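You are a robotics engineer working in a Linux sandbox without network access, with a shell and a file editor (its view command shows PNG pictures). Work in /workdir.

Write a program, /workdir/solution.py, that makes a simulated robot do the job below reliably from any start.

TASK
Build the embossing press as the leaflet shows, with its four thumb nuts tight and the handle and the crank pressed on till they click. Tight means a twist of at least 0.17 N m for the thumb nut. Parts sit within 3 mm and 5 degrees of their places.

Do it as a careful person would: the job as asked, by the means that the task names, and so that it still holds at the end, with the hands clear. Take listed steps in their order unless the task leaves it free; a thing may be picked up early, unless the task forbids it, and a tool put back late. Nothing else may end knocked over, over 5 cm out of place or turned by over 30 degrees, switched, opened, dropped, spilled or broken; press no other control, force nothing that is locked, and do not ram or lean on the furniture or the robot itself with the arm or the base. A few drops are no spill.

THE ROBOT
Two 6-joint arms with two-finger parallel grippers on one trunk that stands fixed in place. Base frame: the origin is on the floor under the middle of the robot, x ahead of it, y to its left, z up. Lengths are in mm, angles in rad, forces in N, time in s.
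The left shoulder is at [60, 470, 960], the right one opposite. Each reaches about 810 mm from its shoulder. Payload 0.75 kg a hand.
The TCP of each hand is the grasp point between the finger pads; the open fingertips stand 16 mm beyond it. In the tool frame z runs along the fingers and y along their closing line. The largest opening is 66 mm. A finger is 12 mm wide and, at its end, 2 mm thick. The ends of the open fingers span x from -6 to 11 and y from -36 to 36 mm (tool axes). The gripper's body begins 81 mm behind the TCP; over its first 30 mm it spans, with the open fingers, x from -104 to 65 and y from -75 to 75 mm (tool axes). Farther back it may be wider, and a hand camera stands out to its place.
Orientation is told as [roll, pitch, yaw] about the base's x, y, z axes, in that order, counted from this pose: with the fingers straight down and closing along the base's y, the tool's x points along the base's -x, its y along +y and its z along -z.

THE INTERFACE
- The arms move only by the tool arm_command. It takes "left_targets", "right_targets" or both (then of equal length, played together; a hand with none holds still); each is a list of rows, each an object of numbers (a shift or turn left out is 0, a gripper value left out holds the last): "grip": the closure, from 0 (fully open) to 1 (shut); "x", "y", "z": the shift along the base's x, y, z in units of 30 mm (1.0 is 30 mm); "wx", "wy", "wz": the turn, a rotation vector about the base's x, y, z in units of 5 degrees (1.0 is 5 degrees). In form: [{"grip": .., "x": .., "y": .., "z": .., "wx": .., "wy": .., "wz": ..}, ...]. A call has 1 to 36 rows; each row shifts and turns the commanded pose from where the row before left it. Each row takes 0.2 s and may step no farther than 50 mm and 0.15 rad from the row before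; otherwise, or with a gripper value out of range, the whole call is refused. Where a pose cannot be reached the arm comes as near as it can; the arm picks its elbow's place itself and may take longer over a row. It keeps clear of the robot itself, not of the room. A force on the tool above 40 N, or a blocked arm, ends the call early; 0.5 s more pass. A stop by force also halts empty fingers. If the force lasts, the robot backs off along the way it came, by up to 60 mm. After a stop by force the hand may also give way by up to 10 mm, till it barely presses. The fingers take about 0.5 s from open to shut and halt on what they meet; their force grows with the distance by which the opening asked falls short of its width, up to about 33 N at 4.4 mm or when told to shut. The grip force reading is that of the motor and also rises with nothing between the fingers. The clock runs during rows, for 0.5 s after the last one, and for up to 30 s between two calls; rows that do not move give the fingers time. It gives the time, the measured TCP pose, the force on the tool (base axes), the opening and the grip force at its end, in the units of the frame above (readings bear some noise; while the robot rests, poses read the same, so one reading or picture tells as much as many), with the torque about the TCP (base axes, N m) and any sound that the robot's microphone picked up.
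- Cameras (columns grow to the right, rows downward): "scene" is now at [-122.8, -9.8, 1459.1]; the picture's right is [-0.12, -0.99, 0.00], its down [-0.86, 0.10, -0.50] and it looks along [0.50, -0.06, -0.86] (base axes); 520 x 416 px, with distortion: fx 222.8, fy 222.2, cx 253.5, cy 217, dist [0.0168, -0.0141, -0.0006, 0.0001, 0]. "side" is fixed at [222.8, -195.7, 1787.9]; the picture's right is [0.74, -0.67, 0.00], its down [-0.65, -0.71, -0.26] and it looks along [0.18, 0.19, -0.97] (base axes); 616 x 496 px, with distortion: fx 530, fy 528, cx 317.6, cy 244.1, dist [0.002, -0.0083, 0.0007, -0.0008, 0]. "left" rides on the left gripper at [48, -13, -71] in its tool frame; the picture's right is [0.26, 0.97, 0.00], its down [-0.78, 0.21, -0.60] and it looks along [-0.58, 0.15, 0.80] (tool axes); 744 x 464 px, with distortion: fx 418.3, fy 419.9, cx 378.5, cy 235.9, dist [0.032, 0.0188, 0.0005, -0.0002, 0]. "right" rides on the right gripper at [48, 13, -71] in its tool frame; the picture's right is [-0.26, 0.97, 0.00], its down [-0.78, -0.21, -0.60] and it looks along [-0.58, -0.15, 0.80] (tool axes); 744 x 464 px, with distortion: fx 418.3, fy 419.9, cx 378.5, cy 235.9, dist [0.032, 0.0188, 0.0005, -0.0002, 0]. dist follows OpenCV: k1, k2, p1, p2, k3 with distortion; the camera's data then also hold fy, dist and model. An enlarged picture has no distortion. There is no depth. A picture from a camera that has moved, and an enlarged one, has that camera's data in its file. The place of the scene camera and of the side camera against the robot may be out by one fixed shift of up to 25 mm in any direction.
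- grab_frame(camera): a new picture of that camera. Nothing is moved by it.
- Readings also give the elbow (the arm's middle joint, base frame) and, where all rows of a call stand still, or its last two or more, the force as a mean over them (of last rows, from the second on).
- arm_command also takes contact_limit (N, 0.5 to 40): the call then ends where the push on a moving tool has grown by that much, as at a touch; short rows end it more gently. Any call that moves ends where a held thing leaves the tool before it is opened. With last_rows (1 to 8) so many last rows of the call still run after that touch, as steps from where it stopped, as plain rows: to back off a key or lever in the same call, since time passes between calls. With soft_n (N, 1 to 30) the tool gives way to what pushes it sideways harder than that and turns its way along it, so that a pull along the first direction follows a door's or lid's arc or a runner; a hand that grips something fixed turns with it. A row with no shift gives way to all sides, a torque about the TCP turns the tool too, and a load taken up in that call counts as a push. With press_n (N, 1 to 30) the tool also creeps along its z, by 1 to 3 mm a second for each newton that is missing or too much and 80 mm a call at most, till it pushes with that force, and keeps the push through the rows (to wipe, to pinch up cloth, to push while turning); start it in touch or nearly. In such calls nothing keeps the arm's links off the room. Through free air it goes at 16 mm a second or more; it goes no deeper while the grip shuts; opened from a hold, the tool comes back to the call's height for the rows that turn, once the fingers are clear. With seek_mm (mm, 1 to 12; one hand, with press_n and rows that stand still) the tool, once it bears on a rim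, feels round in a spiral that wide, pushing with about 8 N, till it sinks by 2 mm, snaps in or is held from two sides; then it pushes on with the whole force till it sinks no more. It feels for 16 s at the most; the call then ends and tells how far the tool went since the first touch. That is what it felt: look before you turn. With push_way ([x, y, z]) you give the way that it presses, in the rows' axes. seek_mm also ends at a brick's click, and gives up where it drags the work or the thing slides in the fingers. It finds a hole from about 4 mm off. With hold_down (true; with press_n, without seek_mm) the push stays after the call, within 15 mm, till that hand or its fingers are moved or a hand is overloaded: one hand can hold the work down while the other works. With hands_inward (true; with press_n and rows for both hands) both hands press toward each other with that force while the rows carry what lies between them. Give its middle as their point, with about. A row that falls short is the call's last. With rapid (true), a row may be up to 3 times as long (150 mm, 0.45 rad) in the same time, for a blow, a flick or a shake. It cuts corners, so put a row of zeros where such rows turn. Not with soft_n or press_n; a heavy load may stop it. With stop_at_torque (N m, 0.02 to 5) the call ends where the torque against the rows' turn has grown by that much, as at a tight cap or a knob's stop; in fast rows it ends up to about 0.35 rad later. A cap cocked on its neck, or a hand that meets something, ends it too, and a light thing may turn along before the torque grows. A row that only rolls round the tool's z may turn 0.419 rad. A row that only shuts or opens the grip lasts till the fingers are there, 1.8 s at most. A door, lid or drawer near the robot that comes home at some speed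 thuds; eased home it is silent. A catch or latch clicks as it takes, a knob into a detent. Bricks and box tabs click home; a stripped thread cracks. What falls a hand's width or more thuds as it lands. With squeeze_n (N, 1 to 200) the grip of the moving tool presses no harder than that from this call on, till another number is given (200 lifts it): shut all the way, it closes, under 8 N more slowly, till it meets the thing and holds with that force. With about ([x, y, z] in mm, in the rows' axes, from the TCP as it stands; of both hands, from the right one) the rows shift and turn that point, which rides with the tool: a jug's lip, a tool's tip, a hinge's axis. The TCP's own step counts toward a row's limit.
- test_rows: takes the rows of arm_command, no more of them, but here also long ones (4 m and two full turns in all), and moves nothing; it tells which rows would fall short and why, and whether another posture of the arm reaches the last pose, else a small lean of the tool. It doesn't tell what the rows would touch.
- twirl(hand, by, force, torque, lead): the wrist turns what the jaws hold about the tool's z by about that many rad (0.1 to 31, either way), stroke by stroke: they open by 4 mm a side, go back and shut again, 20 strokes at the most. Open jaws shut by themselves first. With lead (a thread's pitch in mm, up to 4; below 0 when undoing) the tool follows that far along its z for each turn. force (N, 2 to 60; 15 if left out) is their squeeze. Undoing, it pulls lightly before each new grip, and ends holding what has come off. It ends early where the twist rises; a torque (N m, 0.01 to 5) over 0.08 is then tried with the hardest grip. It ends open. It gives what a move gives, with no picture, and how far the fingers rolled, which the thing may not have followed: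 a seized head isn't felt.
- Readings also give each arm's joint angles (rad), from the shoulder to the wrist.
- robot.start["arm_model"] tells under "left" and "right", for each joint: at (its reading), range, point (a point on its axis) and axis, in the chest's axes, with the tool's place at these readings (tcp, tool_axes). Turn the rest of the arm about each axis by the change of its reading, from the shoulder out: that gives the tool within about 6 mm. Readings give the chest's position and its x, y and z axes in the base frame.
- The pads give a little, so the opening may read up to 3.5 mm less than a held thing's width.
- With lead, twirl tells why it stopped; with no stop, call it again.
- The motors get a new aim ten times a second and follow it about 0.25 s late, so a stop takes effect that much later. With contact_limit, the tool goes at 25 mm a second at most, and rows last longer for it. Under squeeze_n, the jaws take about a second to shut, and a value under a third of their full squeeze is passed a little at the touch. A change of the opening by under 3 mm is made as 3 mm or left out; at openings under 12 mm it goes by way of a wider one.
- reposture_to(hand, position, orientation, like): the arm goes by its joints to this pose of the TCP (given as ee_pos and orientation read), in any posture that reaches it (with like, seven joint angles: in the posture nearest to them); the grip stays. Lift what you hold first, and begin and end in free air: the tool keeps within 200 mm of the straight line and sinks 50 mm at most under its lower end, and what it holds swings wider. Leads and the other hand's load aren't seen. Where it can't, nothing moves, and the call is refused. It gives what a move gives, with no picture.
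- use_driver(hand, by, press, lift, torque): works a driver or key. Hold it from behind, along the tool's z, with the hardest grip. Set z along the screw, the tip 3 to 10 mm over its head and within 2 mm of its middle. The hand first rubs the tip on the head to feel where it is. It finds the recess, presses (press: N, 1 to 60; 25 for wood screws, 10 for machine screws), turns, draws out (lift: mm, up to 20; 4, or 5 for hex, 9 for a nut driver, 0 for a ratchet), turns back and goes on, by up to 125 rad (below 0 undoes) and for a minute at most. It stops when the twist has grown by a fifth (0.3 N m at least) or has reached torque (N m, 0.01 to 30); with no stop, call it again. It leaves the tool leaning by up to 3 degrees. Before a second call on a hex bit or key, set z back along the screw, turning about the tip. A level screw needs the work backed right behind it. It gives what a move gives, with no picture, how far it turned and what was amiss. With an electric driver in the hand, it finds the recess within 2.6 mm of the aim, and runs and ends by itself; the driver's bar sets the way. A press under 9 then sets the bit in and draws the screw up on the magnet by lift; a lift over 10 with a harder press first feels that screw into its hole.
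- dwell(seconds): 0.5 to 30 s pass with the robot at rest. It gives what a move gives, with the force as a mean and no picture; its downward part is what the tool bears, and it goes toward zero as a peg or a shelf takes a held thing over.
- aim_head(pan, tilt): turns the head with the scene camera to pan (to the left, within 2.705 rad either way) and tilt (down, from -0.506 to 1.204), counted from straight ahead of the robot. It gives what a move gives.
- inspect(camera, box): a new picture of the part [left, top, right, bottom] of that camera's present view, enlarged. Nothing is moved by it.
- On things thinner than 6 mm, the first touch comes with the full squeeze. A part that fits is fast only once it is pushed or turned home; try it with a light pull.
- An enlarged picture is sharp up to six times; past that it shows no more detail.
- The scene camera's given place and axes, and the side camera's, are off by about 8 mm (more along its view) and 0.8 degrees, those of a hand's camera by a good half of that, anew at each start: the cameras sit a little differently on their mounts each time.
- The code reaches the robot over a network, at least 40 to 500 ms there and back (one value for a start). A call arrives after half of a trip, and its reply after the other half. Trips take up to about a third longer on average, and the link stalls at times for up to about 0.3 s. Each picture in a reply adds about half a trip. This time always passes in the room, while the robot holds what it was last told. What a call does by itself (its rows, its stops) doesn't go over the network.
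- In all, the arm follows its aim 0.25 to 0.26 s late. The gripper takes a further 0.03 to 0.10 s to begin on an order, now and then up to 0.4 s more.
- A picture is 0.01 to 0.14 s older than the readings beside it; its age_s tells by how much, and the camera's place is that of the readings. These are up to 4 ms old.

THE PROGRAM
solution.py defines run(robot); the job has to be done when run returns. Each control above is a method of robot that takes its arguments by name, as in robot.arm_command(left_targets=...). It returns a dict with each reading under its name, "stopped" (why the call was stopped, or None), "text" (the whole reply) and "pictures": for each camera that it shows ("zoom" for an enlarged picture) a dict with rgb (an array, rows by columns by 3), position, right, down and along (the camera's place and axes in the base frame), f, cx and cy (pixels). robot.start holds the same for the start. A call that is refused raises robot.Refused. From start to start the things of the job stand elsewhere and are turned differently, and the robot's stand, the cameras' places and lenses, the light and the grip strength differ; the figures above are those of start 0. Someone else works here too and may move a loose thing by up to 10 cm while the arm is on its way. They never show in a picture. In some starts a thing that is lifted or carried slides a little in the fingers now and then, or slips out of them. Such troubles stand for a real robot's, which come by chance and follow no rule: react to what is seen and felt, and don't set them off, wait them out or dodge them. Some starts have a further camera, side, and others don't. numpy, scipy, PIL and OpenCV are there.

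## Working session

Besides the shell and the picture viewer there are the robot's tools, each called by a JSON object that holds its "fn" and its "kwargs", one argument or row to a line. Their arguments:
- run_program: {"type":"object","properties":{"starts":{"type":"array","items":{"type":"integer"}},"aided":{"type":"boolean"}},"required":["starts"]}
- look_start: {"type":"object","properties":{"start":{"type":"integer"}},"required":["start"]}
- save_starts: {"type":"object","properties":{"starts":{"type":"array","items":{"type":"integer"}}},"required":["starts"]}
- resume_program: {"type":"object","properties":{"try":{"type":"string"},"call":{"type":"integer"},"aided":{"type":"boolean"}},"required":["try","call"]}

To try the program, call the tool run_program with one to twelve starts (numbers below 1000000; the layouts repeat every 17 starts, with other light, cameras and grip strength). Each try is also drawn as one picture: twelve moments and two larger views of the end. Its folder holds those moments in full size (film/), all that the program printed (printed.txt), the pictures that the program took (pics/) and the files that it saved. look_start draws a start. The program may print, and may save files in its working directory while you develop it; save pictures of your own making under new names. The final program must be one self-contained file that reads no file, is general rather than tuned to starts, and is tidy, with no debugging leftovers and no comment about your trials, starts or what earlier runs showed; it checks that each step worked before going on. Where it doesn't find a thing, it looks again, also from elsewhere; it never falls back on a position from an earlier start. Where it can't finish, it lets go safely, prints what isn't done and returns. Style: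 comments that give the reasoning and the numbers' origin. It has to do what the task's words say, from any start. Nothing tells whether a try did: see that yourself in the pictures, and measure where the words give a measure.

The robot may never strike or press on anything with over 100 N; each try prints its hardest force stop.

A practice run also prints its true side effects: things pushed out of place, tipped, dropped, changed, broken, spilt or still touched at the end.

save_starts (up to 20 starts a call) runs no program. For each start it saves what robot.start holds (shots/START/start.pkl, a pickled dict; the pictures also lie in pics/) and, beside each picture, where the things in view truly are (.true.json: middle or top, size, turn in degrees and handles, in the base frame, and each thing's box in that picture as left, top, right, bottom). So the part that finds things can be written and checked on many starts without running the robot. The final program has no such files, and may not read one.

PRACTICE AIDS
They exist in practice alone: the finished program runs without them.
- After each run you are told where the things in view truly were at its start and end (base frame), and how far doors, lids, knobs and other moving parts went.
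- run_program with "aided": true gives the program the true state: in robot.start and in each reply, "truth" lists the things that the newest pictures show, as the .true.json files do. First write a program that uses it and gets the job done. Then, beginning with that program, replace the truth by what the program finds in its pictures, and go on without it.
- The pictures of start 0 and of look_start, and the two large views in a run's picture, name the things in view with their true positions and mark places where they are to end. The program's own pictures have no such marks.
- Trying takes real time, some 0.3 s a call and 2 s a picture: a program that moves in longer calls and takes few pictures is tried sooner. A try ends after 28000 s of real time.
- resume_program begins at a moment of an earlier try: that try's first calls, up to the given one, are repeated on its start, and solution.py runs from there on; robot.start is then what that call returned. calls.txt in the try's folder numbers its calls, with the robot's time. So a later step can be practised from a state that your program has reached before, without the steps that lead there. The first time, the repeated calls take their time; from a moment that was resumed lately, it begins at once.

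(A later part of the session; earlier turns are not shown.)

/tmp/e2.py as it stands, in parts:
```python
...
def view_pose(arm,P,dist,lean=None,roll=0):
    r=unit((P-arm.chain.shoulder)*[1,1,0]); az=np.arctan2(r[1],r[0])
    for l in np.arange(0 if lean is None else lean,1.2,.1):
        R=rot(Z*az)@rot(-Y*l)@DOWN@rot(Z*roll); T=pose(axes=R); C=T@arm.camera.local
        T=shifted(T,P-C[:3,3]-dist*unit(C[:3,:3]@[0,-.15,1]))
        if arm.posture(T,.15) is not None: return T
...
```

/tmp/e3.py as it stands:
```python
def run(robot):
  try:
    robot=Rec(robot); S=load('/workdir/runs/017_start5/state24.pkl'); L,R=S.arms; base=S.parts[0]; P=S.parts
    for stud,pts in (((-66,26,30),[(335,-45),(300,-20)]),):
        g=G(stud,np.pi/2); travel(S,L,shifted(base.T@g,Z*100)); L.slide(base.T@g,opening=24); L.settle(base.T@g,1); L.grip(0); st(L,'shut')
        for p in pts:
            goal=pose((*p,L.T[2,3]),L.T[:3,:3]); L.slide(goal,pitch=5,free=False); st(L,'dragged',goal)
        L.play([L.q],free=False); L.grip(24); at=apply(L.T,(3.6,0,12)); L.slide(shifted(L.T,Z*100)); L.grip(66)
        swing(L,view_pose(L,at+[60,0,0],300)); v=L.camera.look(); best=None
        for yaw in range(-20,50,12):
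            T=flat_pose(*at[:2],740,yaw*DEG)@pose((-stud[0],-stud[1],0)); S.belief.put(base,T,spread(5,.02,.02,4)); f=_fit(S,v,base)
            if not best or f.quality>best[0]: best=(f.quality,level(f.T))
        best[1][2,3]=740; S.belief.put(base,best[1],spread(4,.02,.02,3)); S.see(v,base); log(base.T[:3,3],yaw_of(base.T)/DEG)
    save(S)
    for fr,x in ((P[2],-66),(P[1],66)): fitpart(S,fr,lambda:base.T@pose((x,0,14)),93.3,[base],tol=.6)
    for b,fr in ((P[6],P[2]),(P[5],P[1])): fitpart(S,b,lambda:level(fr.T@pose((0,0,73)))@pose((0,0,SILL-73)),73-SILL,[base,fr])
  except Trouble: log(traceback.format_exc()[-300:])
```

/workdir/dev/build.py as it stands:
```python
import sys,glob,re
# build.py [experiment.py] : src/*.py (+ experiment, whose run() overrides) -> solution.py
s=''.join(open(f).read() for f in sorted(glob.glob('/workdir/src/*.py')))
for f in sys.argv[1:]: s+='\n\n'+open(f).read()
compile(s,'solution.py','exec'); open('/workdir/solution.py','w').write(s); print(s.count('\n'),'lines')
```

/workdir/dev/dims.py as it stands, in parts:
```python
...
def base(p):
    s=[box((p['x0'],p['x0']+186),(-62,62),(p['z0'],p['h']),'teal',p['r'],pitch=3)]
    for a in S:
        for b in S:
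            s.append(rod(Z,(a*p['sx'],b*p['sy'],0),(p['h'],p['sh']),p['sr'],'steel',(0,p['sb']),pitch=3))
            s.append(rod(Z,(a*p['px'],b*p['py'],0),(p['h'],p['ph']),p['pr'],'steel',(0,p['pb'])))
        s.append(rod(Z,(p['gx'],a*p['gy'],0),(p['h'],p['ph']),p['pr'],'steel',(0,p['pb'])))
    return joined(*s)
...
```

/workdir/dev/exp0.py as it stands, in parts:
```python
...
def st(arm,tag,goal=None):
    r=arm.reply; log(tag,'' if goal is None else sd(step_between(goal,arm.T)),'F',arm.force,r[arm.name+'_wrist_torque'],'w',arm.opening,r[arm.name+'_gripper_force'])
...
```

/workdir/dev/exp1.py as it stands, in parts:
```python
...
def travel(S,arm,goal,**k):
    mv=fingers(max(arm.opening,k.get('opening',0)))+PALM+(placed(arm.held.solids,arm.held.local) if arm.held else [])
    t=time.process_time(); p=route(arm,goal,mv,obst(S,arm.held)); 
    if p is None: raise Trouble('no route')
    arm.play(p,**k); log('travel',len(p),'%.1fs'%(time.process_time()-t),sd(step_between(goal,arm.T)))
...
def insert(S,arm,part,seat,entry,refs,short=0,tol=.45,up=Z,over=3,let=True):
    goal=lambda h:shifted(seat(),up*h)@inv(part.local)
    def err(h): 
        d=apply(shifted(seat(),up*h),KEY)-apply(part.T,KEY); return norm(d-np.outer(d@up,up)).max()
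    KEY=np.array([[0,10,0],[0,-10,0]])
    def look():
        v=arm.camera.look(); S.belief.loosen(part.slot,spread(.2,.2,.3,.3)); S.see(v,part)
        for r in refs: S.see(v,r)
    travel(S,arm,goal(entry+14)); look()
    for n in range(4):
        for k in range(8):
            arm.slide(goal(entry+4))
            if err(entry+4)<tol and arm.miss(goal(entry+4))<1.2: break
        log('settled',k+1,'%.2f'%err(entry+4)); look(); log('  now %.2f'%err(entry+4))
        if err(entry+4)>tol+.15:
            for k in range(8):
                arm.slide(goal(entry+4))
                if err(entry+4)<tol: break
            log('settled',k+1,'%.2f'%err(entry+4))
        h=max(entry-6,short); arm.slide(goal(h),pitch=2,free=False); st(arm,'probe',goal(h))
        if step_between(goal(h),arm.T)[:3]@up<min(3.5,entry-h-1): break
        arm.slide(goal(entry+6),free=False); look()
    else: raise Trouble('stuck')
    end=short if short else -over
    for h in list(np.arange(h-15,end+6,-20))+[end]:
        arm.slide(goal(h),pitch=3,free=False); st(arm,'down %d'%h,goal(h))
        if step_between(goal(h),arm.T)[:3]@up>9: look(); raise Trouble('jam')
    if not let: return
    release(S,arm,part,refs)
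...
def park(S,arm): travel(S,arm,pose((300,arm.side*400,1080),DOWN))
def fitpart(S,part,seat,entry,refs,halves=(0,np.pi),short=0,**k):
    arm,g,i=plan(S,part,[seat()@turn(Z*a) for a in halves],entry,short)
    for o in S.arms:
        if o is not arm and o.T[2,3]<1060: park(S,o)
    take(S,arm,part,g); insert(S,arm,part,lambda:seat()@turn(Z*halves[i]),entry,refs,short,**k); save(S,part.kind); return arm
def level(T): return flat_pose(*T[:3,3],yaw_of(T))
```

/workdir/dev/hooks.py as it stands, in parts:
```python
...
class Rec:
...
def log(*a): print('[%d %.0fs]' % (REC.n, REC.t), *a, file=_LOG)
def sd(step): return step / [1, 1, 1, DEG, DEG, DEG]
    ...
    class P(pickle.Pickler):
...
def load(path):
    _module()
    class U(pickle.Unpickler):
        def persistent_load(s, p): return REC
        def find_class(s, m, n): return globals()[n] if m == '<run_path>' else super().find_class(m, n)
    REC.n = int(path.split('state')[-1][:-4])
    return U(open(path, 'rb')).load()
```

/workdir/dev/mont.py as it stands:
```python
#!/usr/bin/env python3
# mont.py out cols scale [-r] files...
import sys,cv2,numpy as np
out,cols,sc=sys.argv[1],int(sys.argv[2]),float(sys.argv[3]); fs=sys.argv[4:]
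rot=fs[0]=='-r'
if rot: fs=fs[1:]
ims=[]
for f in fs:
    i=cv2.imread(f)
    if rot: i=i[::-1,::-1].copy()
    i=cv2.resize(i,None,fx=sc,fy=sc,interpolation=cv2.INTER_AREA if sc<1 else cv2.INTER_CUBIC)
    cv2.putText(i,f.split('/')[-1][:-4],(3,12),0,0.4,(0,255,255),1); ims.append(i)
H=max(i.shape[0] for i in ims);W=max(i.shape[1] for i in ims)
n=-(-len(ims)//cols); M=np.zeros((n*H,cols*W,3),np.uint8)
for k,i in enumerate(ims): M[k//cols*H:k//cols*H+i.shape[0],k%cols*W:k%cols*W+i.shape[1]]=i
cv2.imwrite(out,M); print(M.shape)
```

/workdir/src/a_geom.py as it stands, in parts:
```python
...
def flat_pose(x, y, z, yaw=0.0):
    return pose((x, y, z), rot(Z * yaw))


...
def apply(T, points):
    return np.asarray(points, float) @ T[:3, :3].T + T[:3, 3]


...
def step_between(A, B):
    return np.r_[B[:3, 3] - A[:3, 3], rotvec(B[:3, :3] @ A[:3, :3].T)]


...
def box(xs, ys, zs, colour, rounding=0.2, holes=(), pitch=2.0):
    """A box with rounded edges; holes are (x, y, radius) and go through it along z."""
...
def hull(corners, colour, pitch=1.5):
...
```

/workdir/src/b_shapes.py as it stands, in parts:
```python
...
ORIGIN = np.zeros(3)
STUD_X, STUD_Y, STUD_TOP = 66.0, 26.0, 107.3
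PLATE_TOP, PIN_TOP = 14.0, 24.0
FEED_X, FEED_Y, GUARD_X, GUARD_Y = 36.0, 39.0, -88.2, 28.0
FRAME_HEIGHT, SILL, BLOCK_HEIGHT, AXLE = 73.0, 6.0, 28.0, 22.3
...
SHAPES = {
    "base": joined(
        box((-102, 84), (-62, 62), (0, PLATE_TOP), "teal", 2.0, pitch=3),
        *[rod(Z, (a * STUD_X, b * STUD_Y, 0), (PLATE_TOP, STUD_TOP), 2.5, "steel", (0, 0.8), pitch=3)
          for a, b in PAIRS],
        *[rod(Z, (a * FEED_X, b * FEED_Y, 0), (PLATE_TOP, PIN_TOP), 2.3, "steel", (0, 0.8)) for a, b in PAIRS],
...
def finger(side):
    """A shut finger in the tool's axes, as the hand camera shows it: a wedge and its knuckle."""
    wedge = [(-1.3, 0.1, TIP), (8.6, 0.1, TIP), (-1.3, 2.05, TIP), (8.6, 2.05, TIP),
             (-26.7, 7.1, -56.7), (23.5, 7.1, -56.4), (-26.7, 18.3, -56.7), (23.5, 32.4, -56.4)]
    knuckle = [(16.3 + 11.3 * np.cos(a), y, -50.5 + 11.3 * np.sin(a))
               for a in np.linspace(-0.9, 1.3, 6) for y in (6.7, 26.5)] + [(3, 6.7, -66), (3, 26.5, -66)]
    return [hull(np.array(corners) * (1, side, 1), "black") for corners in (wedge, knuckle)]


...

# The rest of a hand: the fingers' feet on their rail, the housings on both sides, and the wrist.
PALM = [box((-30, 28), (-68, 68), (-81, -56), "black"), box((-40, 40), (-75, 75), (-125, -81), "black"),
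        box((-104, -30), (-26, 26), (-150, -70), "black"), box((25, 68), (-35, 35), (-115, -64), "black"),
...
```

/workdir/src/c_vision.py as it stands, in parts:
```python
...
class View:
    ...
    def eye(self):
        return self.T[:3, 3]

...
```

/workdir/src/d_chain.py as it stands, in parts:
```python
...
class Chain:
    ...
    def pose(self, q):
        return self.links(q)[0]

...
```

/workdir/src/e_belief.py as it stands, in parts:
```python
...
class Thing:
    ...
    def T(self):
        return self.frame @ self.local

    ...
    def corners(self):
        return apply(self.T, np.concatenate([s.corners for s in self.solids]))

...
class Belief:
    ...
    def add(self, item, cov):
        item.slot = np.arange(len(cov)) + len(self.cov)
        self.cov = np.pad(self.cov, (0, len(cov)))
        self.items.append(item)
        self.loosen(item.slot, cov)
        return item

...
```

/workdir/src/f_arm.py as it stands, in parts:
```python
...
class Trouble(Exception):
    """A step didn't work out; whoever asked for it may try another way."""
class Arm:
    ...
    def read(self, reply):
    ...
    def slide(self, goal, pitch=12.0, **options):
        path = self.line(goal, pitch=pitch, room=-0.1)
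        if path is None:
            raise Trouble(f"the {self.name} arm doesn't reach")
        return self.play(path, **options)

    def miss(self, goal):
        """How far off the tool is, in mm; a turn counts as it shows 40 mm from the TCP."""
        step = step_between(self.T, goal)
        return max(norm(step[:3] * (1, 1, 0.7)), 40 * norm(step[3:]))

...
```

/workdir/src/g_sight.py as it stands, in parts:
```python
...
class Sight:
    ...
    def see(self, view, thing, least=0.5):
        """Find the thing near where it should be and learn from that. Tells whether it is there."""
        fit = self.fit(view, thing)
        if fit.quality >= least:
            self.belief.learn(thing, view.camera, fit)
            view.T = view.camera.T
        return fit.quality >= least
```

View /workdir/v/a.png

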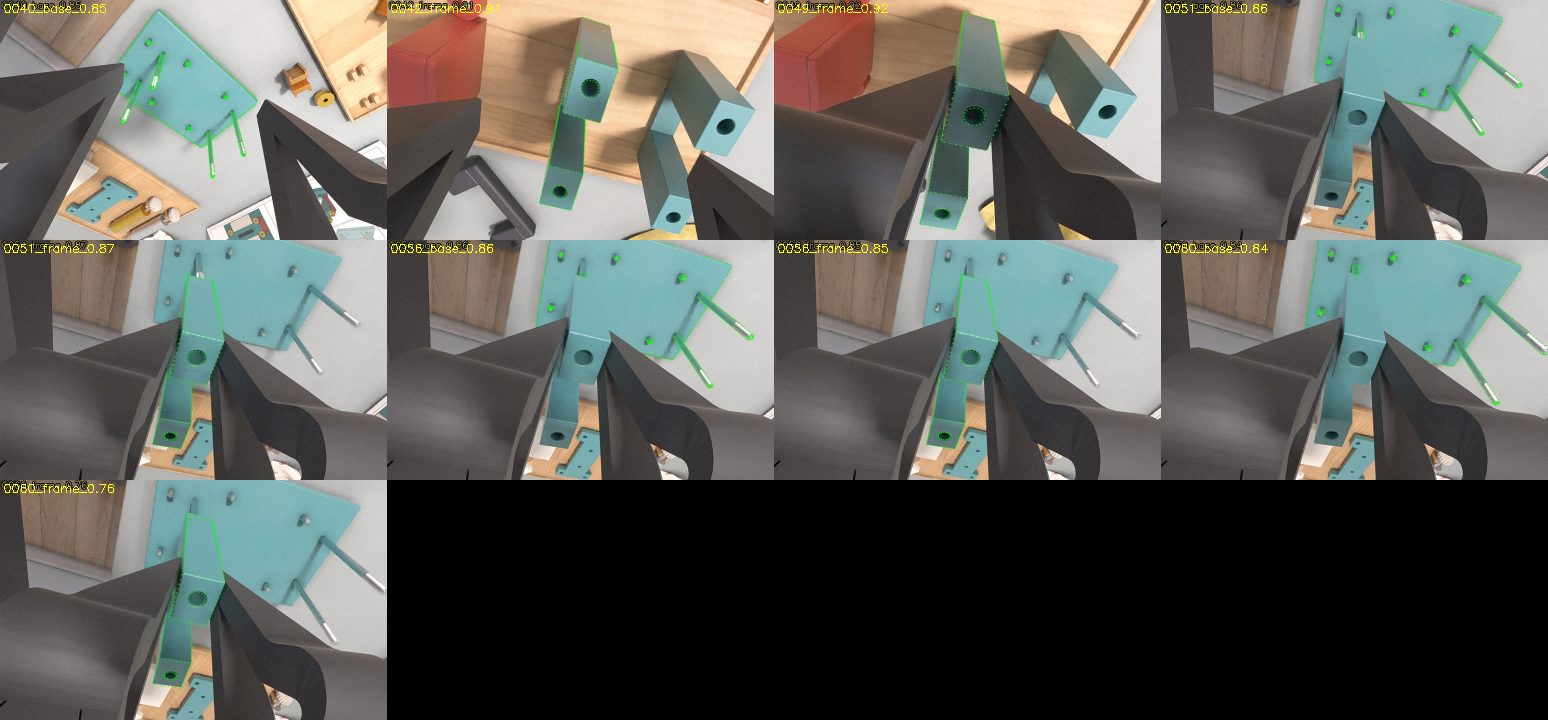

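```bash
cd /workdir && head -2 runs/019_start5/calls.txt; tail -1 runs/019_start5/calls.txt; python - <<'E'
import json
t=json.load(open('/workdir/shots/5/pics/000_scene.true.json')); t=t if isinstance(t,list) else t['things']
seen=set()
for x in t:
    if x['name'] not in seen: seen.add(x['name']); print({k:v for k,v in x.items() if k not in('box','yaw')})
E
ls runs/009_start0/pics/*zoom.png | wc -l; python dev/mont.py v/a.png 5 0.42 $(ls runs/009_start0/pics/*zoom.png | head -30)
```

```text
1 2.7 s arm_command
2 2.8 s inspect
60 104.6 s inspect
{'name': 'press base', 'centre': [394.0, -17.0, 795.0], 'size': [186.0, 124.0, 110.0], 'tilt': 0, 'foot_top_z': [740.0, 850.0]}
{'name': 'side frame', 'centre': [550.0, 349.0, 782.0], 'size': [16.0, 72.0, 73.0], 'tilt': 0, 'foot_top_z': [746.0, 819.0]}
{'name': 'bronze bearing block', 'centre': [464.0, 352.0, 760.0], 'size': [23.0, 34.0, 28.0], 'tilt': 0, 'foot_top_z': [746.0, 774.0]}
{'name': 'pressure pad', 'centre': [394.0, 343.0, 751.0], 'size': [23.0, 34.0, 10.0], 'tilt': 0, 'foot_top_z': [746.0, 756.0]}
{'name': 'plain steel roller', 'centre': [579.0, -353.0, 762.0], 'size': [27.0, 27.0, 187.0], 'tilt': 90, 'foot_top_z': [746.0, 778.0]}
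{'name': 'ribbed brass roller', 'centre': [523.0, -343.0, 762.0], 'size': [27.0, 27.0, 168.0], 'tilt': 90, 'foot_top_z': [746.0, 778.0]}
{'name': 'feed plate', 'centre': [350.0, -284.0, 766.0], 'size': [100.0, 44.0, 41.0], 'tilt': 0, 'foot_top_z': [746.0, 787.0]}
{'name': 'gear guard', 'centre': [547.0, 227.0, 784.0], 'size': [17.0, 70.0, 76.0], 'tilt': 0, 'foot_top_z': [746.0, 822.0]}
{'name': 'top bridge', 'centre': [443.0, -346.0, 759.0], 'size': [156.0, 72.0, 8.0], 'tilt': 0, 'foot_top_z': [755.0, 763.0]}
{'name': 'thumb nut', 'centre': [336.0, 355.0, 753.0], 'size': [25.0, 25.0, 14.0], 'tilt': 0, 'foot_top_z': [746.0, 760.0]}
13
(582, 1560, 3)
```

View /workdir/v/a.png

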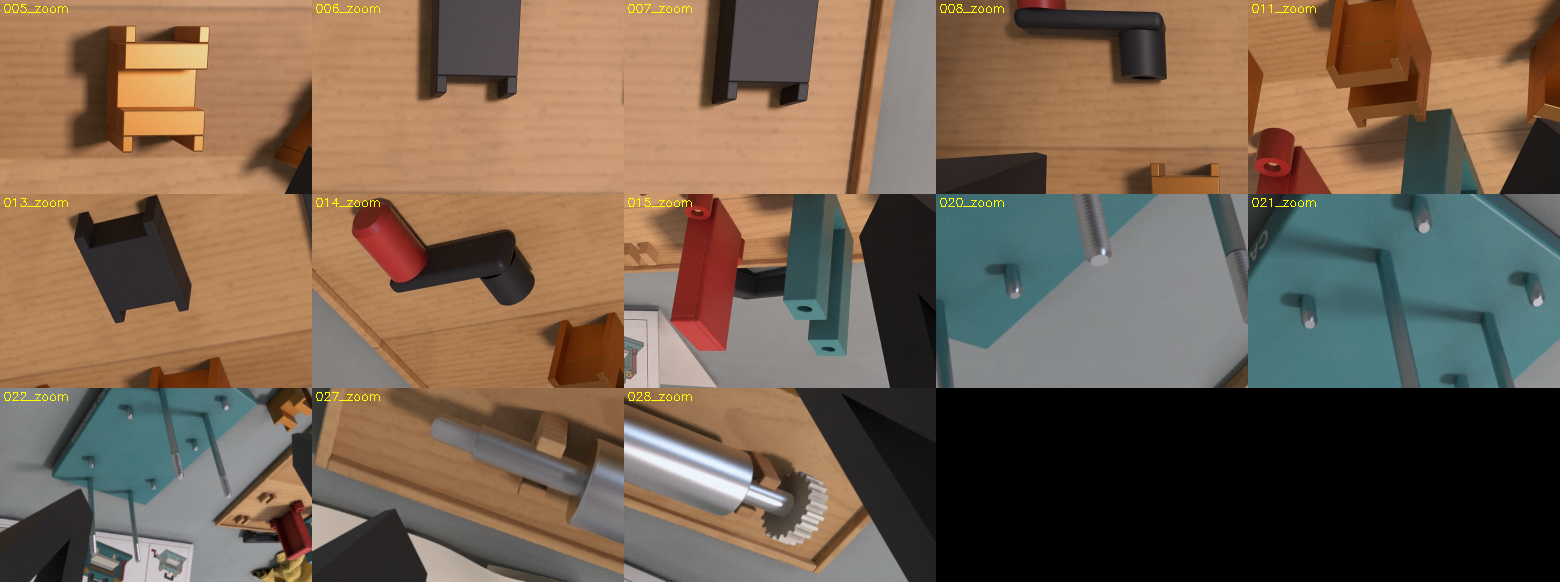

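```bash
cd /workdir && python - <<'E'
p='/workdir/src/b_shapes.py'; s=open(p).read()
s=s.replace("66.0, 26.0, 107.3","66.0, 26.0, 110.0").replace("14.0, 24.0","16.5, 26.5").replace('(-62, 62), (0, PLATE_TOP)','(-62, 62), (2.5, PLATE_TOP)')
open(p,'w').write(s)
p='/workdir/dev/exp1.py'; s=open(p).read()
a=s.index("    for n in range(4):"); b=s.index("    if not let: return")
s=s[:a]+'''    height=lambda:(part.T[:3,3]-seat()[:3,3])@up
    def settle(h):
        for k in range(8):
            arm.slide(goal(h),free=h>entry)
            if err(h)<tol and arm.miss(goal(h))<1.2: break
        log('settled',k+1,'%.2f'%err(h))
    settle(entry+4); look()
    if err(entry+4)>tol+.15: settle(entry+4)
    end=short if short else -over; nxt=entry-6; stuck=0
    while True:
        h=max(nxt,end); arm.slide(goal(h),pitch=2.5,free=False); now=height()
        if h==end and now<short+1.5: st(arm,'seated %.1f'%now,goal(h)); break
        nxt=h-12
        if now-h>3.5 or h==end:
            st(arm,'STUCK at %.1f'%now,goal(h)); stuck+=1
            if stuck>5:
                if now<short+6: break
                raise Trouble('stuck')
            arm.slide(goal(now+3),free=False); look(); settle(now+3); nxt=now-6
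'''+s[b:]
open(p,'w').write(s)
E
sed -i "s/S=load('\/workdir\/runs\/017_start5\/state24.pkl');/S=calib(robot);/; s/\[(335,-45),(300,-20)\]/[(335,-45),(285,0)]/" /tmp/e3.py
cat > dev/lg.sh <<'E'
#!/bin/bash
# lg.sh RUN : short log (fits only when poor)
for d in /workdir/runs/$1*; do echo == $d; awk '!/ fit /||/q 0\.[0-5]/' $d/log.txt | grep -v -E "travel|lifted|\] at |inhand" | sed 's/ sd .*//; s/\] \[[-0-9., ]*\] w/] w/; s/  */ /g' | cut -c1-${2:-150}; done
E
chmod +x dev/lg.sh; python dev/build.py dev/hooks.py dev/exp[01].py /tmp/e3.py
```

```text
1285 lines
```

{"fn": "run_program", "kwargs": {
  "starts": [5],
  "aided": true
}}

```text
start 5: the program ran to its end; ended at 324 s after 244 calls; force stops 0; side effects: none; picture: runs/020_start5/film.png
truly, at the start (base frame, mm): press base middle [394.0, -17.0, 795.0], turned -8.0 degrees; side frame middle [550.0, 349.0, 782.0], turned -91.0 degrees; side frame middle [549.0, 291.0, 782.0], turned -91.0 degrees; bronze bearing block middle [464.0, 352.0, 760.0], turned -91.0 degrees; bronze bearing block middle [462.0, 290.0, 760.0], turned -91.0 degrees; bronze bearing block middle [451.0, 225.0, 760.0], turned -146.0 degrees; bronze bearing block middle [465.0, 93.0, 754.0], turned -102.0 degrees; pressure pad middle [394.0, 343.0, 751.0], turned -162.0 degrees; pressure pad middle [397.0, 292.0, 751.0], turned -91.0 degrees; plain steel roller middle [579.0, -353.0, 762.0], turned -1.0 degrees; ribbed brass roller middle [523.0, -343.0, 762.0], turned -1.0 degrees; feed plate middle [350.0, -284.0, 766.0], turned -91.0 degrees; feed plate middle [308.0, -407.0, 764.0], turned 57.0 degrees; gear guard middle [547.0, 227.0, 784.0], turned -91.0 degrees; top bridge middle [443.0, -346.0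, 759.0], turned -91.0 degrees; thumb nut middle [336.0, 355.0, 753.0], turned -91.0 degrees
truly, at the end (base frame, mm): press base middle [353.0, -21.0, 795.0], turned 4.0 degrees; side frame middle [428.0, -16.0, 792.0], turned -177.0 degrees; side frame middle [297.0, -26.0, 792.0], turned 4.0 degrees; bronze bearing block middle [464.0, 352.0, 760.0], turned -91.0 degrees; bronze bearing block middle [462.0, 290.0, 760.0], turned -91.0 degrees; bronze bearing block middle [429.0, -17.0, 776.0], turned -177.0 degrees; bronze bearing block middle [297.0, -26.0, 776.0], turned -176.0 degrees; pressure pad middle [393.0, 343.0, 751.0], turned -162.0 degrees; pressure pad middle [396.0, 292.0, 751.0], turned -91.0 degrees; plain steel roller middle [579.0, -353.0, 762.0], turned -1.0 degrees; ribbed brass roller middle [523.0, -343.0, 762.0], turned -1.0 degrees; feed plate middle [350.0, -284.0, 766.0], turned -91.0 degrees; feed plate middle [308.0, -407.0, 764.0], turned 57.0 degrees; gear guard middle [547.0, 227.0, 784.0], turned -91.0 degrees; top bridge middle [443.0, -346.0, 759.0], turned -91.0 degrees; thumb nut middle [336.0, 355.0, 753.0], turned -91.0 degrees
```

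```bash
cd /workdir && dev/lg.sh 020; python dev/mont.py v/a.png 4 0.52 $(ls runs/020*/o/*|tail -n 12)
```

```text
== /workdir/runs/020_start5
[1 3s] miss [ 0.3 0. -1.4 -0.1 -0. 0.1]
[4 5s] [ 52.1 -13.3 -75. ] [-55. -41.4 125.6]
[6 10s] miss [-0.4 -0.1 -1.5 0.1 0.3 -0.5]
[9 12s] [ 50.9 15.8 -75.8] [-45.4 -59.5 176.2]
[27 57s] shut F [ 0.4 -0.7 8.7] w 5.4 31.3
[28 61s] dragged [-1.2 3.1 -4.4 0.7 0.4 0.4] F [-6. 9.9 -2.3] w 5.4 30.2
[29 64s] dragged [ 8.2 2.4 -3.2 0. -0.5 -0. ] F [ 6.7 -8.3 -3.2] w 5.4 30.7
[35 75s] [361.1 -18.8 740. ] 3.8615067690313096
[35 75s] SAVED 
[35 75s] plan frame 134 left cost 0.0 clear 18.1 5.8 lean 0 [ 0. -22.4 67. ] 0.2s
[41 85s] shut [-0.4 -0.4 -0.4 0.1 0.5 -0. ] F [-6.8 2.3 0.2] w 15.4 31.2
[53 101s] settled 8 0.47
[57 106s] STUCK at 66.8 [ 0.2 -0.5 3.6 -0.1 -0.1 0.1] F [-0.8 0.6 1.2] w 15.4 31.2
[60 108s] settled 1 0.48
[66 119s] STUCK at 4.4 [-0.3 -1.3 3.8 -0.4 -0.1 0.3] F [-1.6 -0.3 1. ] w 15.4 31.1
[71 122s] settled 3 0.31
[72 124s] STUCK at 2.2 [-0.2 -0.9 3.9 -0.2 0. -0. ] F [-1.1 0.3 2.4] w 15.4 31.6
[75 126s] settled 1 0.55
[76 127s] STUCK at 1.7 [-0.1 -0.9 4.8 -0.3 0. 0. ] F [-0.2 0.7 6.3] w 15.4 31.2
[81 131s] settled 3 0.54
[82 132s] STUCK at 1.6 [-0.6 -0.9 4.7 -0.3 -0.1 0. ] F [0.3 1.1 9.8] w 15.4 31.2
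[87 136s] settled 3 0.55
[88 137s] STUCK at 1.6 [ 0.1 -0.9 4.7 -0.2 -0.1 -0. ] F [ 1. -0.2 8.2] w 15.4 30.9
[90 139s] open F [-1.1 0.7 -1.5] w 22.4 0.1
[94 143s] base [361.3 -19.3 740. 0. 0. 4.2]
[94 143s] frame [-65.3 -1.1 16.3 0. -0.1 -0.5]
[94 143s] SAVED frame
[94 143s] plan frame 77 left cost 0.8 clear 30.0 5.8 lean 8 [ 0. -24. 67.4] 0.1s
[102 156s] shut [ 0.4 0. 0.7 0. -0.1 -0.1] F [-2.1 1.1 1.7] w 15.4 30.6
[114 171s] settled 8 0.89
[117 173s] settled 2 0.38
[126 188s] STUCK at 2.3 [ 0.4 -0.9 5.3 0.1 -0.1 -0.1] F [-0.5 1.2 9.2] w 15.4 30.3
[134 194s] settled 6 0.57
[135 195s] STUCK at 2.3 [ 0.1 -0.4 5.2 -0.1 -0. 0.2] F [-0.7 1.6 10.3] w 15.4 31.0
[142 201s] settled 5 0.53
[143 202s] STUCK at 2.2 [ 0.1 -0.4 5.1 -0.1 0.1 0.2] F [-0.9 2.2 6.7] w 15.4 30.8
[153 210s] settled 8 0.77
[154 211s] STUCK at 1.9 [-0.2 -0. 4.9 0.1 0.2 0.1] F [-4.2 5. 6.2] w 15.4 31.2
[164 219s] settled 8 0.97
[165 220s] STUCK at 1.9 [ 0.5 -0.3 4.9 0.1 0.1 0. ] F [-1. 1.8 4.8] w 15.4 30.8
[168 222s] settled 1 0.50
[169 223s] STUCK at 1.8 [-0.4 -0.4 4.8 0.1 -0.1 -0.1] F [-2.5 4.8 6.3] w 15.4 30.8
[171 225s] open F [ 3.4 -3.5 -0.4] w 22.4 0.0
[175 229s] base [361.3 -19.7 740. 0. 0. 4.2]
[175 229s] frame [ 66. -0.7 16. 0.6 0.5 179.8]
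[175 229s] SAVED frame
[175 229s] plan block 111 left cost 5.5 clear 4.6 2.4 lean 52 [-0. -7.3 21.2] 0.7s
[181 242s] shut [ 0.3 -0.4 -0.1 -0.2 -0.2 -0. ] F [-1.9 2.7 0.8] w 22.4 30.3
[187 255s] settled 1 0.34
[195 266s] seated 0.4 [ 0.1 -0.9 3.3 -0.6 0. -0.2] F [-3. 6.5 7.6] w 22.4 31.4
[197 268s] open F [-0.2 0. 0. ] w 29.4 0.0
[201 273s] base [361.4 -19.7 740. 0. 0. 4.2]
[201 273s] frame [-65.7 -1. 15.7 0. -0.2 -0. ]
[201 273s] fit l block q 0.00 n 0 d [0. 0. 0. 0. 0. 0.]
[201 273s] block [-65.5 -2.4 22. 0.3 1.2 179.5]
[201 273s] SAVED block
[201 273s] plan block 95 left cost 6.8 clear 1.2 3.2 lean 53 [-0. -7.3 26.2] 0.7s
[207 284s] shut [-0. -1. 0.1 -0. -0.4 0.1] F [-1.9 0.9 2.4] w 23.0 31.4
[219 296s] settled 8 0.28
[223 302s] STUCK at 42.2 [ 1.2 -0.5 5.2 -0.5 0.4 0.4] F [-7. 8.8 5.6] w 23.0 31.0
[233 310s] settled 8 0.81
[238 317s] seated 0.4 [ 1.1 -1.5 3.3 -0.5 -0. 0.2] F [-0.9 3.2 2.3] w 23.0 31.0
[240 319s] open F [-0.1 -0.6 -0.5] w 29.8 0.0
[244 324s] base [361.6 -19.6 740. 0. 0.1 4. ]
[244 324s] frame [ 65.9 -0.9 15.9 0. 0.7 179.6]
[244 324s] fit l block q 0.00 n 0 d [0. 0. 0. 0. 0. 0.]
[244 324s] block [ 67.3 -2.1 22.4 -0.3 -0.8 -180. ]
[244 324s] SAVED block
(720, 1548, 3)
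```

View /workdir/v/a.png

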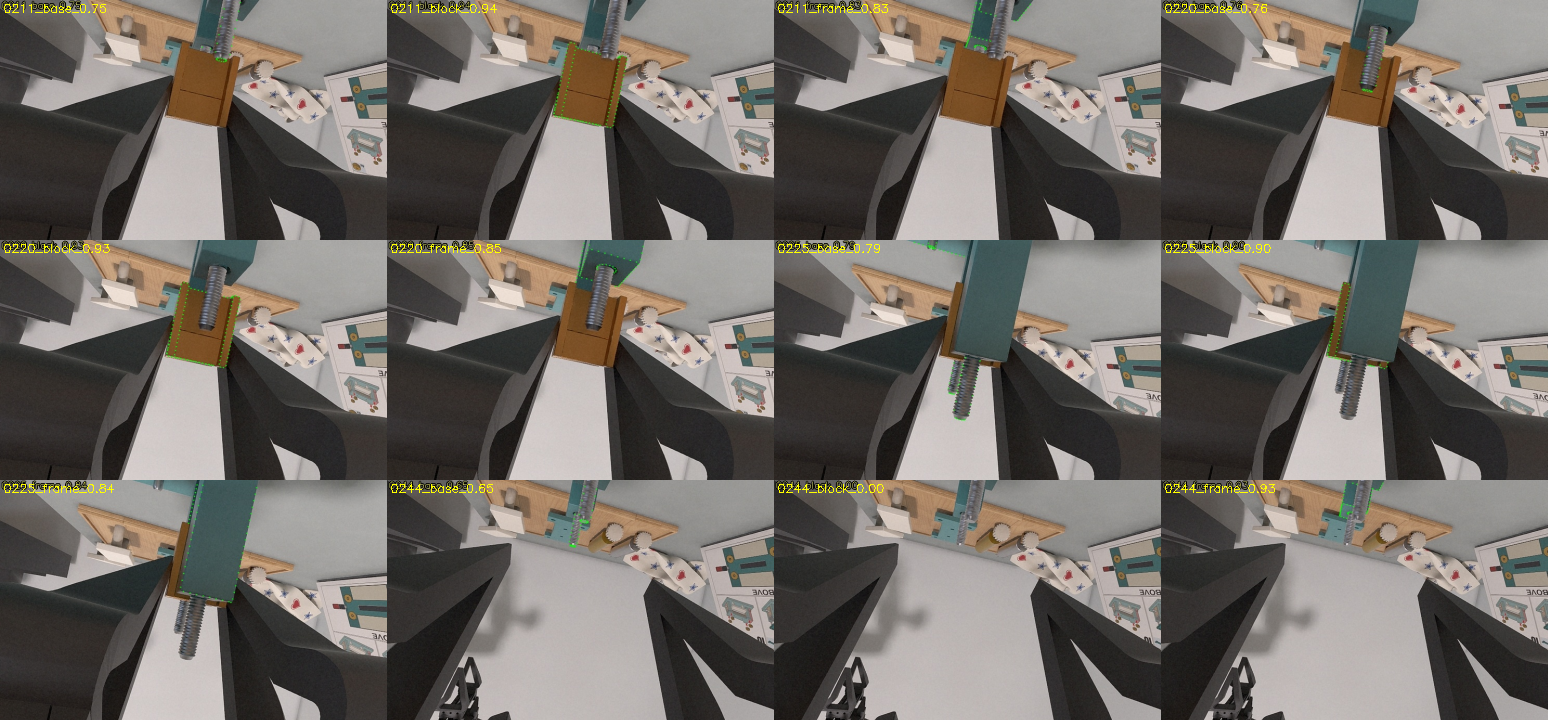

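```bash
cd /workdir && grep -E "^\[(37|43|45|54|59|84|94|167|175) " runs/020*/log.txt | cut -c1-150; python - <<'E'
p='/workdir/src/b_shapes.py'; s=open(p).read()
s=s.replace("16.5, 26.5","16.0, 26.3").replace('(2.5, PLATE_TOP)','(2, PLATE_TOP)')
s=s.replace('''    return [hull(np.array(corners) * (1, side, 1), "black") for corners in (wedge, knuckle)]''','''    foot = box((-30, 28), (side * 7, side * 35), (-81, -58), "black")
    return [hull(np.array(corners) * (1, side, 1), "black") for corners in (wedge, knuckle)] + [foot]''').replace("a wedge and its knuckle","a wedge, its knuckle and its foot")
s=s.replace('''the fingers' feet on their rail''','''the fingers' rail''').replace('''[box((-30, 28), (-68, 68), (-81, -56), "black"), box''','[box')
open(p,'w').write(s)
p='/workdir/dev/exp1.py'; s=open(p).read()
s=s.replace("now<short+1.5","now<short+2.8").replace("now-h>3.5","now-h>(3.5 if h>now-9 and nxt0-h<11 else 5.5)").replace("        h=max(nxt,end); ","        nxt0=height(); h=max(nxt,end); ")
s=s.replace("    v=arm.camera.look()\n    for r in refs+[part]","    travel(S,arm,view_pose(arm,part.corners.mean(0),215)); v=arm.camera.look(np.r_[S.parts[0].corners,part.corners])\n    for r in refs+[part]")
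s+='''
def reshape(S):
    for p in S.parts: p.solids=SHAPES[p.kind]
def axle(a,b):
    p,q=(apply(x.T,(0,0,AXLE)) for x in (a,b)); return flat_pose(*(p+q)/2,np.arctan2(*(q-p)[1::-1]))
def inframe(fr,z): return level(fr.T@pose((0,0,73)))@pose((0,0,z-73))
'''
open(p,'w').write(s)
E
cat > /tmp/e3.py <<'E'
def run(robot):
  try:
    robot=Rec(robot); S=load('/workdir/runs/020_start5/state244.pkl'); L,R=S.arms; base=S.parts[0]; P=S.parts; reshape(S)
    park(S,L); travel(S,R,view_pose(R,apply(base.T,(0,0,40)),260)); v=R.camera.look(base.corners)
    for i in (0,2,1,6,5): S.see(v,P[i]); log('     ',P[i].kind,sd(step_between(np.eye(4),P[i].local)))
    fitpart(S,P[9],lambda:axle(P[6],P[5]),19,[base,P[6],P[5]],halves=(0,))
    for b,fr in ((P[3],P[2]),(P[4],P[1])): fitpart(S,b,lambda:inframe(fr,34),39,[base,fr])
    fitpart(S,P[10],lambda:axle(P[3],P[4]),19,[base,P[3],P[4]],halves=(0,))
    for b,fr in ((P[7],P[2]),(P[8],P[1])): fitpart(S,b,lambda:inframe(fr,62),11,[base,fr],short=6)
  except Exception: log(traceback.format_exc()[-400:])
E
python dev/build.py dev/hooks.py dev/exp[01].py /tmp/e3.py
```

```text
[37 79s]    fit l frame q 0.91 n 219 d [-0.5  0.4  0.1 -0.1 -0.2 -0.6] sd [4.2 4.3 2.1 0.3 0.3 2.1] 0.1s
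[43 87s]    fit l frame q 0.93 n 231 d [0.1 0.1 0.3 0.2 0.1 0.1] sd [1.2 1.2 1.  2.  2.  2. ] 0.3s
[43 87s] inhand [-1.1  0.4 -0.9 -0.2 -0.4 -0.1]
[45 94s]    fit l frame q 0.91 n 230 d [ 0.1 -0.1  0.1  0.1 -0.   0. ] sd [0.3 0.3 0.3 0.3 0.3 0.3] 0.1s
[45 94s]    fit l base q 0.88 n 206 d [ 0.3  0.2  0.9  0.   0.1 -0.2] sd [1.5 1.5 1.4 0.2 0.2 0.2] 0.0s
[54 101s]    fit l frame q 0.91 n 231 d [ 0.1 -0.   0.1 -0.  -0.1 -0. ] sd [0.2 0.3 0.2 0.3 0.3 0.3] 0.1s
[54 101s]    fit l base q 0.86 n 214 d [-0.  -0.3  0.1 -0.   0.  -0. ] sd [0.7 0.7 0.8 0.2 0.1 0.1] 0.0s
[59 107s]    fit l frame q 0.91 n 231 d [ 0.   0.1  0.1  0.2 -0.  -0. ] sd [0.2 0.3 0.2 0.3 0.3 0.3] 0.1s
[59 107s]    fit l base q 0.87 n 183 d [-0.2  0.  -0.1  0.   0.   0. ] sd [0.6 0.6 0.7 0.1 0.1 0.1] 0.0s
[84 133s]    fit l frame q 0.88 n 209 d [ 0.   0.   0.   0.1 -0.  -0. ] sd [0.3 0.3 0.3 0.3 0.3 0.3] 0.1s
[84 133s]    fit l base q 0.79 n 125 d [-0.  -0.1 -0.1 -0.  -0.   0. ] sd [0.5 0.5 0.6 0.1 0.1 0.1] 0.0s
[94 143s]    fit l base q 0.86 n 249 d [-0.1  0.   0.  -0.   0.   0.4] sd [0.8 0.7 0.7 0.1 0.1 0.3] 0.1s
[94 143s]       base [361.3 -19.3 740.    0.    0.    4.2]
[94 143s]    fit l frame q 0.84 n 207 d [ 0.4  0.1  0.7  0.2  0.1 -0.4] sd [0.7 0.7 3.  1.5 1.5 1.5] 0.0s
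[94 143s]       frame [-65.3  -1.1  16.3   0.   -0.1  -0.5]
[94 143s] SAVED frame
[94 143s] plan frame 77 left cost 0.8 clear 30.0 5.8 lean 8 [  0.  -24.   67.4] 0.1s
[167 221s]    fit l frame q 0.85 n 194 d [-0.  -0.1  0.  -0.1  0.  -0. ] sd [0.2 0.3 0.3 0.3 0.3 0.3] 0.1s
[167 221s]    fit l base q 0.72 n 127 d [ 0.   0.1 -0.2  0.  -0.  -0. ] sd [0.5 0.5 0.6 0.1 0.1 0.1] 0.0s
[175 229s]    fit l base q 0.73 n 133 d [0.2 0.1 0.  0.  0.  0.1] sd [0.8 0.7 0.6 0.1 0.1 0.3] 0.1s
[175 229s]       base [361.3 -19.7 740.    0.    0.    4.2]
[175 229s]    fit l frame q 0.85 n 229 d [-0.5 -0.5 -2.2 -0.5  0.5 -0.2] sd [0.7 0.8 3.  1.5 1.5 1.5] 0.0s
[175 229s]       frame [ 66.   -0.7  16.    0.6   0.5 179.8]
[175 229s] SAVED frame
[175 229s] plan block 111 left cost 5.5 clear 4.6 2.4 lean 52 [-0.  -7.3 21.2] 0.7s
1285 lines
```

{"fn": "resume_program", "kwargs": {
  "try": "020_start5",
  "call": 244
}}

```text
start 5: the program ran to its end; ended at 348 s after 11 calls; force stops 0; side effects: press roller0 is still touched; picture: runs/021_start5/film.png
truly, at the start (base frame, mm): press base middle [394.0, -17.0, 795.0], turned -8.0 degrees; side frame middle [550.0, 349.0, 782.0], turned -91.0 degrees; side frame middle [549.0, 291.0, 782.0], turned -91.0 degrees; bronze bearing block middle [464.0, 352.0, 760.0], turned -91.0 degrees; bronze bearing block middle [462.0, 290.0, 760.0], turned -91.0 degrees; bronze bearing block middle [451.0, 225.0, 760.0], turned -146.0 degrees; bronze bearing block middle [465.0, 93.0, 754.0], turned -102.0 degrees; pressure pad middle [394.0, 343.0, 751.0], turned -162.0 degrees; pressure pad middle [397.0, 292.0, 751.0], turned -91.0 degrees; plain steel roller middle [579.0, -353.0, 762.0], turned -1.0 degrees;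 ribbed brass roller middle [523.0, -343.0, 762.0], turned -1.0 degrees; feed plate middle [350.0, -284.0, 766.0], turned -91.0 degrees; feed plate middle [308.0, -407.0, 764.0], turned 57.0 degrees; gear guard middle [547.0, 227.0, 784.0], turned -91.0 degrees; top bridge middle [443.0, -346.0, 759.0], turned -91.0 degrees; thumb nut middle [336.0, 355.0, 753.0], turned -91.0 degrees
truly, at the end (base frame, mm): press base middle [353.0, -21.0, 795.0], turned 4.0 degrees; side frame middle [428.0, -16.0, 792.0], turned -177.0 degrees; side frame middle [297.0, -26.0, 792.0], turned 4.0 degrees; bronze bearing block middle [464.0, 352.0, 760.0], turned -91.0 degrees; bronze bearing block middle [462.0, 290.0, 760.0], turned -91.0 degrees; bronze bearing block middle [429.0, -17.0, 776.0], turned -177.0 degrees; bronze bearing block middle [297.0, -26.0, 776.0], turned -176.0 degrees; pressure pad middle [393.0, 343.0, 751.0], turned -162.0 degrees; pressure pad middle [396.0, 292.0, 751.0], turned -91.0 degrees; plain steel roller middle [577.0, -353.0, 785.0], turned -1.0 degrees; ribbed brass roller middle [520.0, -343.0, 762.0], turned -1.0 degrees; feed plate middle [348.0, -284.0, 766.0], turned -91.0 degrees; feed plate middle [306.0, -407.0, 764.0], turned 58.0 degrees; gear guard middle [547.0, 227.0, 784.0], turned -91.0 degrees; top bridge middle [441.0, -346.0, 759.0], turned -91.0 degrees; thumb nut middle [336.0, 355.0, 753.0], turned -91.0 degrees
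```

```bash
cd /workdir && dev/lg.sh 021 | grep -v settled; python dev/mont.py v/a.png 3 0.7 $(ls runs/021*/o/*roller*|head -n 9)
```

```text
== /workdir/runs/021_start5
[247 333s] base [361.7 -20.1 740. 0. 0.1 4. ]
[247 333s] frame [-65.7 -0.8 15.7 -0. -0.2 -0. ]
[247 333s] frame [ 66.1 -1.3 15.8 -0.1 0.6 179.4]
[247 333s] block [-65.9 -2.1 22.4 -0. 1.1 179.8]
[247 333s] block [ 67. -1.3 21.9 -0.9 0.5 179.3]
[247 333s] plan steel roller 84 right cost 0.0 clear 7.0 6.2 lean 0 [3.6 0. 8. ] 0.2s
[253 346s] shut [0.5 0.3 0.3 0. 0.1 0.2] F [-3.4 -0.2 1.4] w 26.2 30.8
[255 348s] e(S,part.kind); return arm
 ~~~~~~^^^^^^^^^^^^^^^^^^^^^^^^^^^^^^^^^^^^^^^^^^^^^^^^^^^^^^^^^^^^^^^^^
 File "solution.py", line 1232, in insert
 ~~~~~~^^^^^^^^^^^^^^^^^^^^^^
 if p is None: raise Trouble('no route')
 ^^^^^^^^^^^^^^^^^^^^^^^^^
<run_path>.Trouble: no route

(323, 1563, 3)
```

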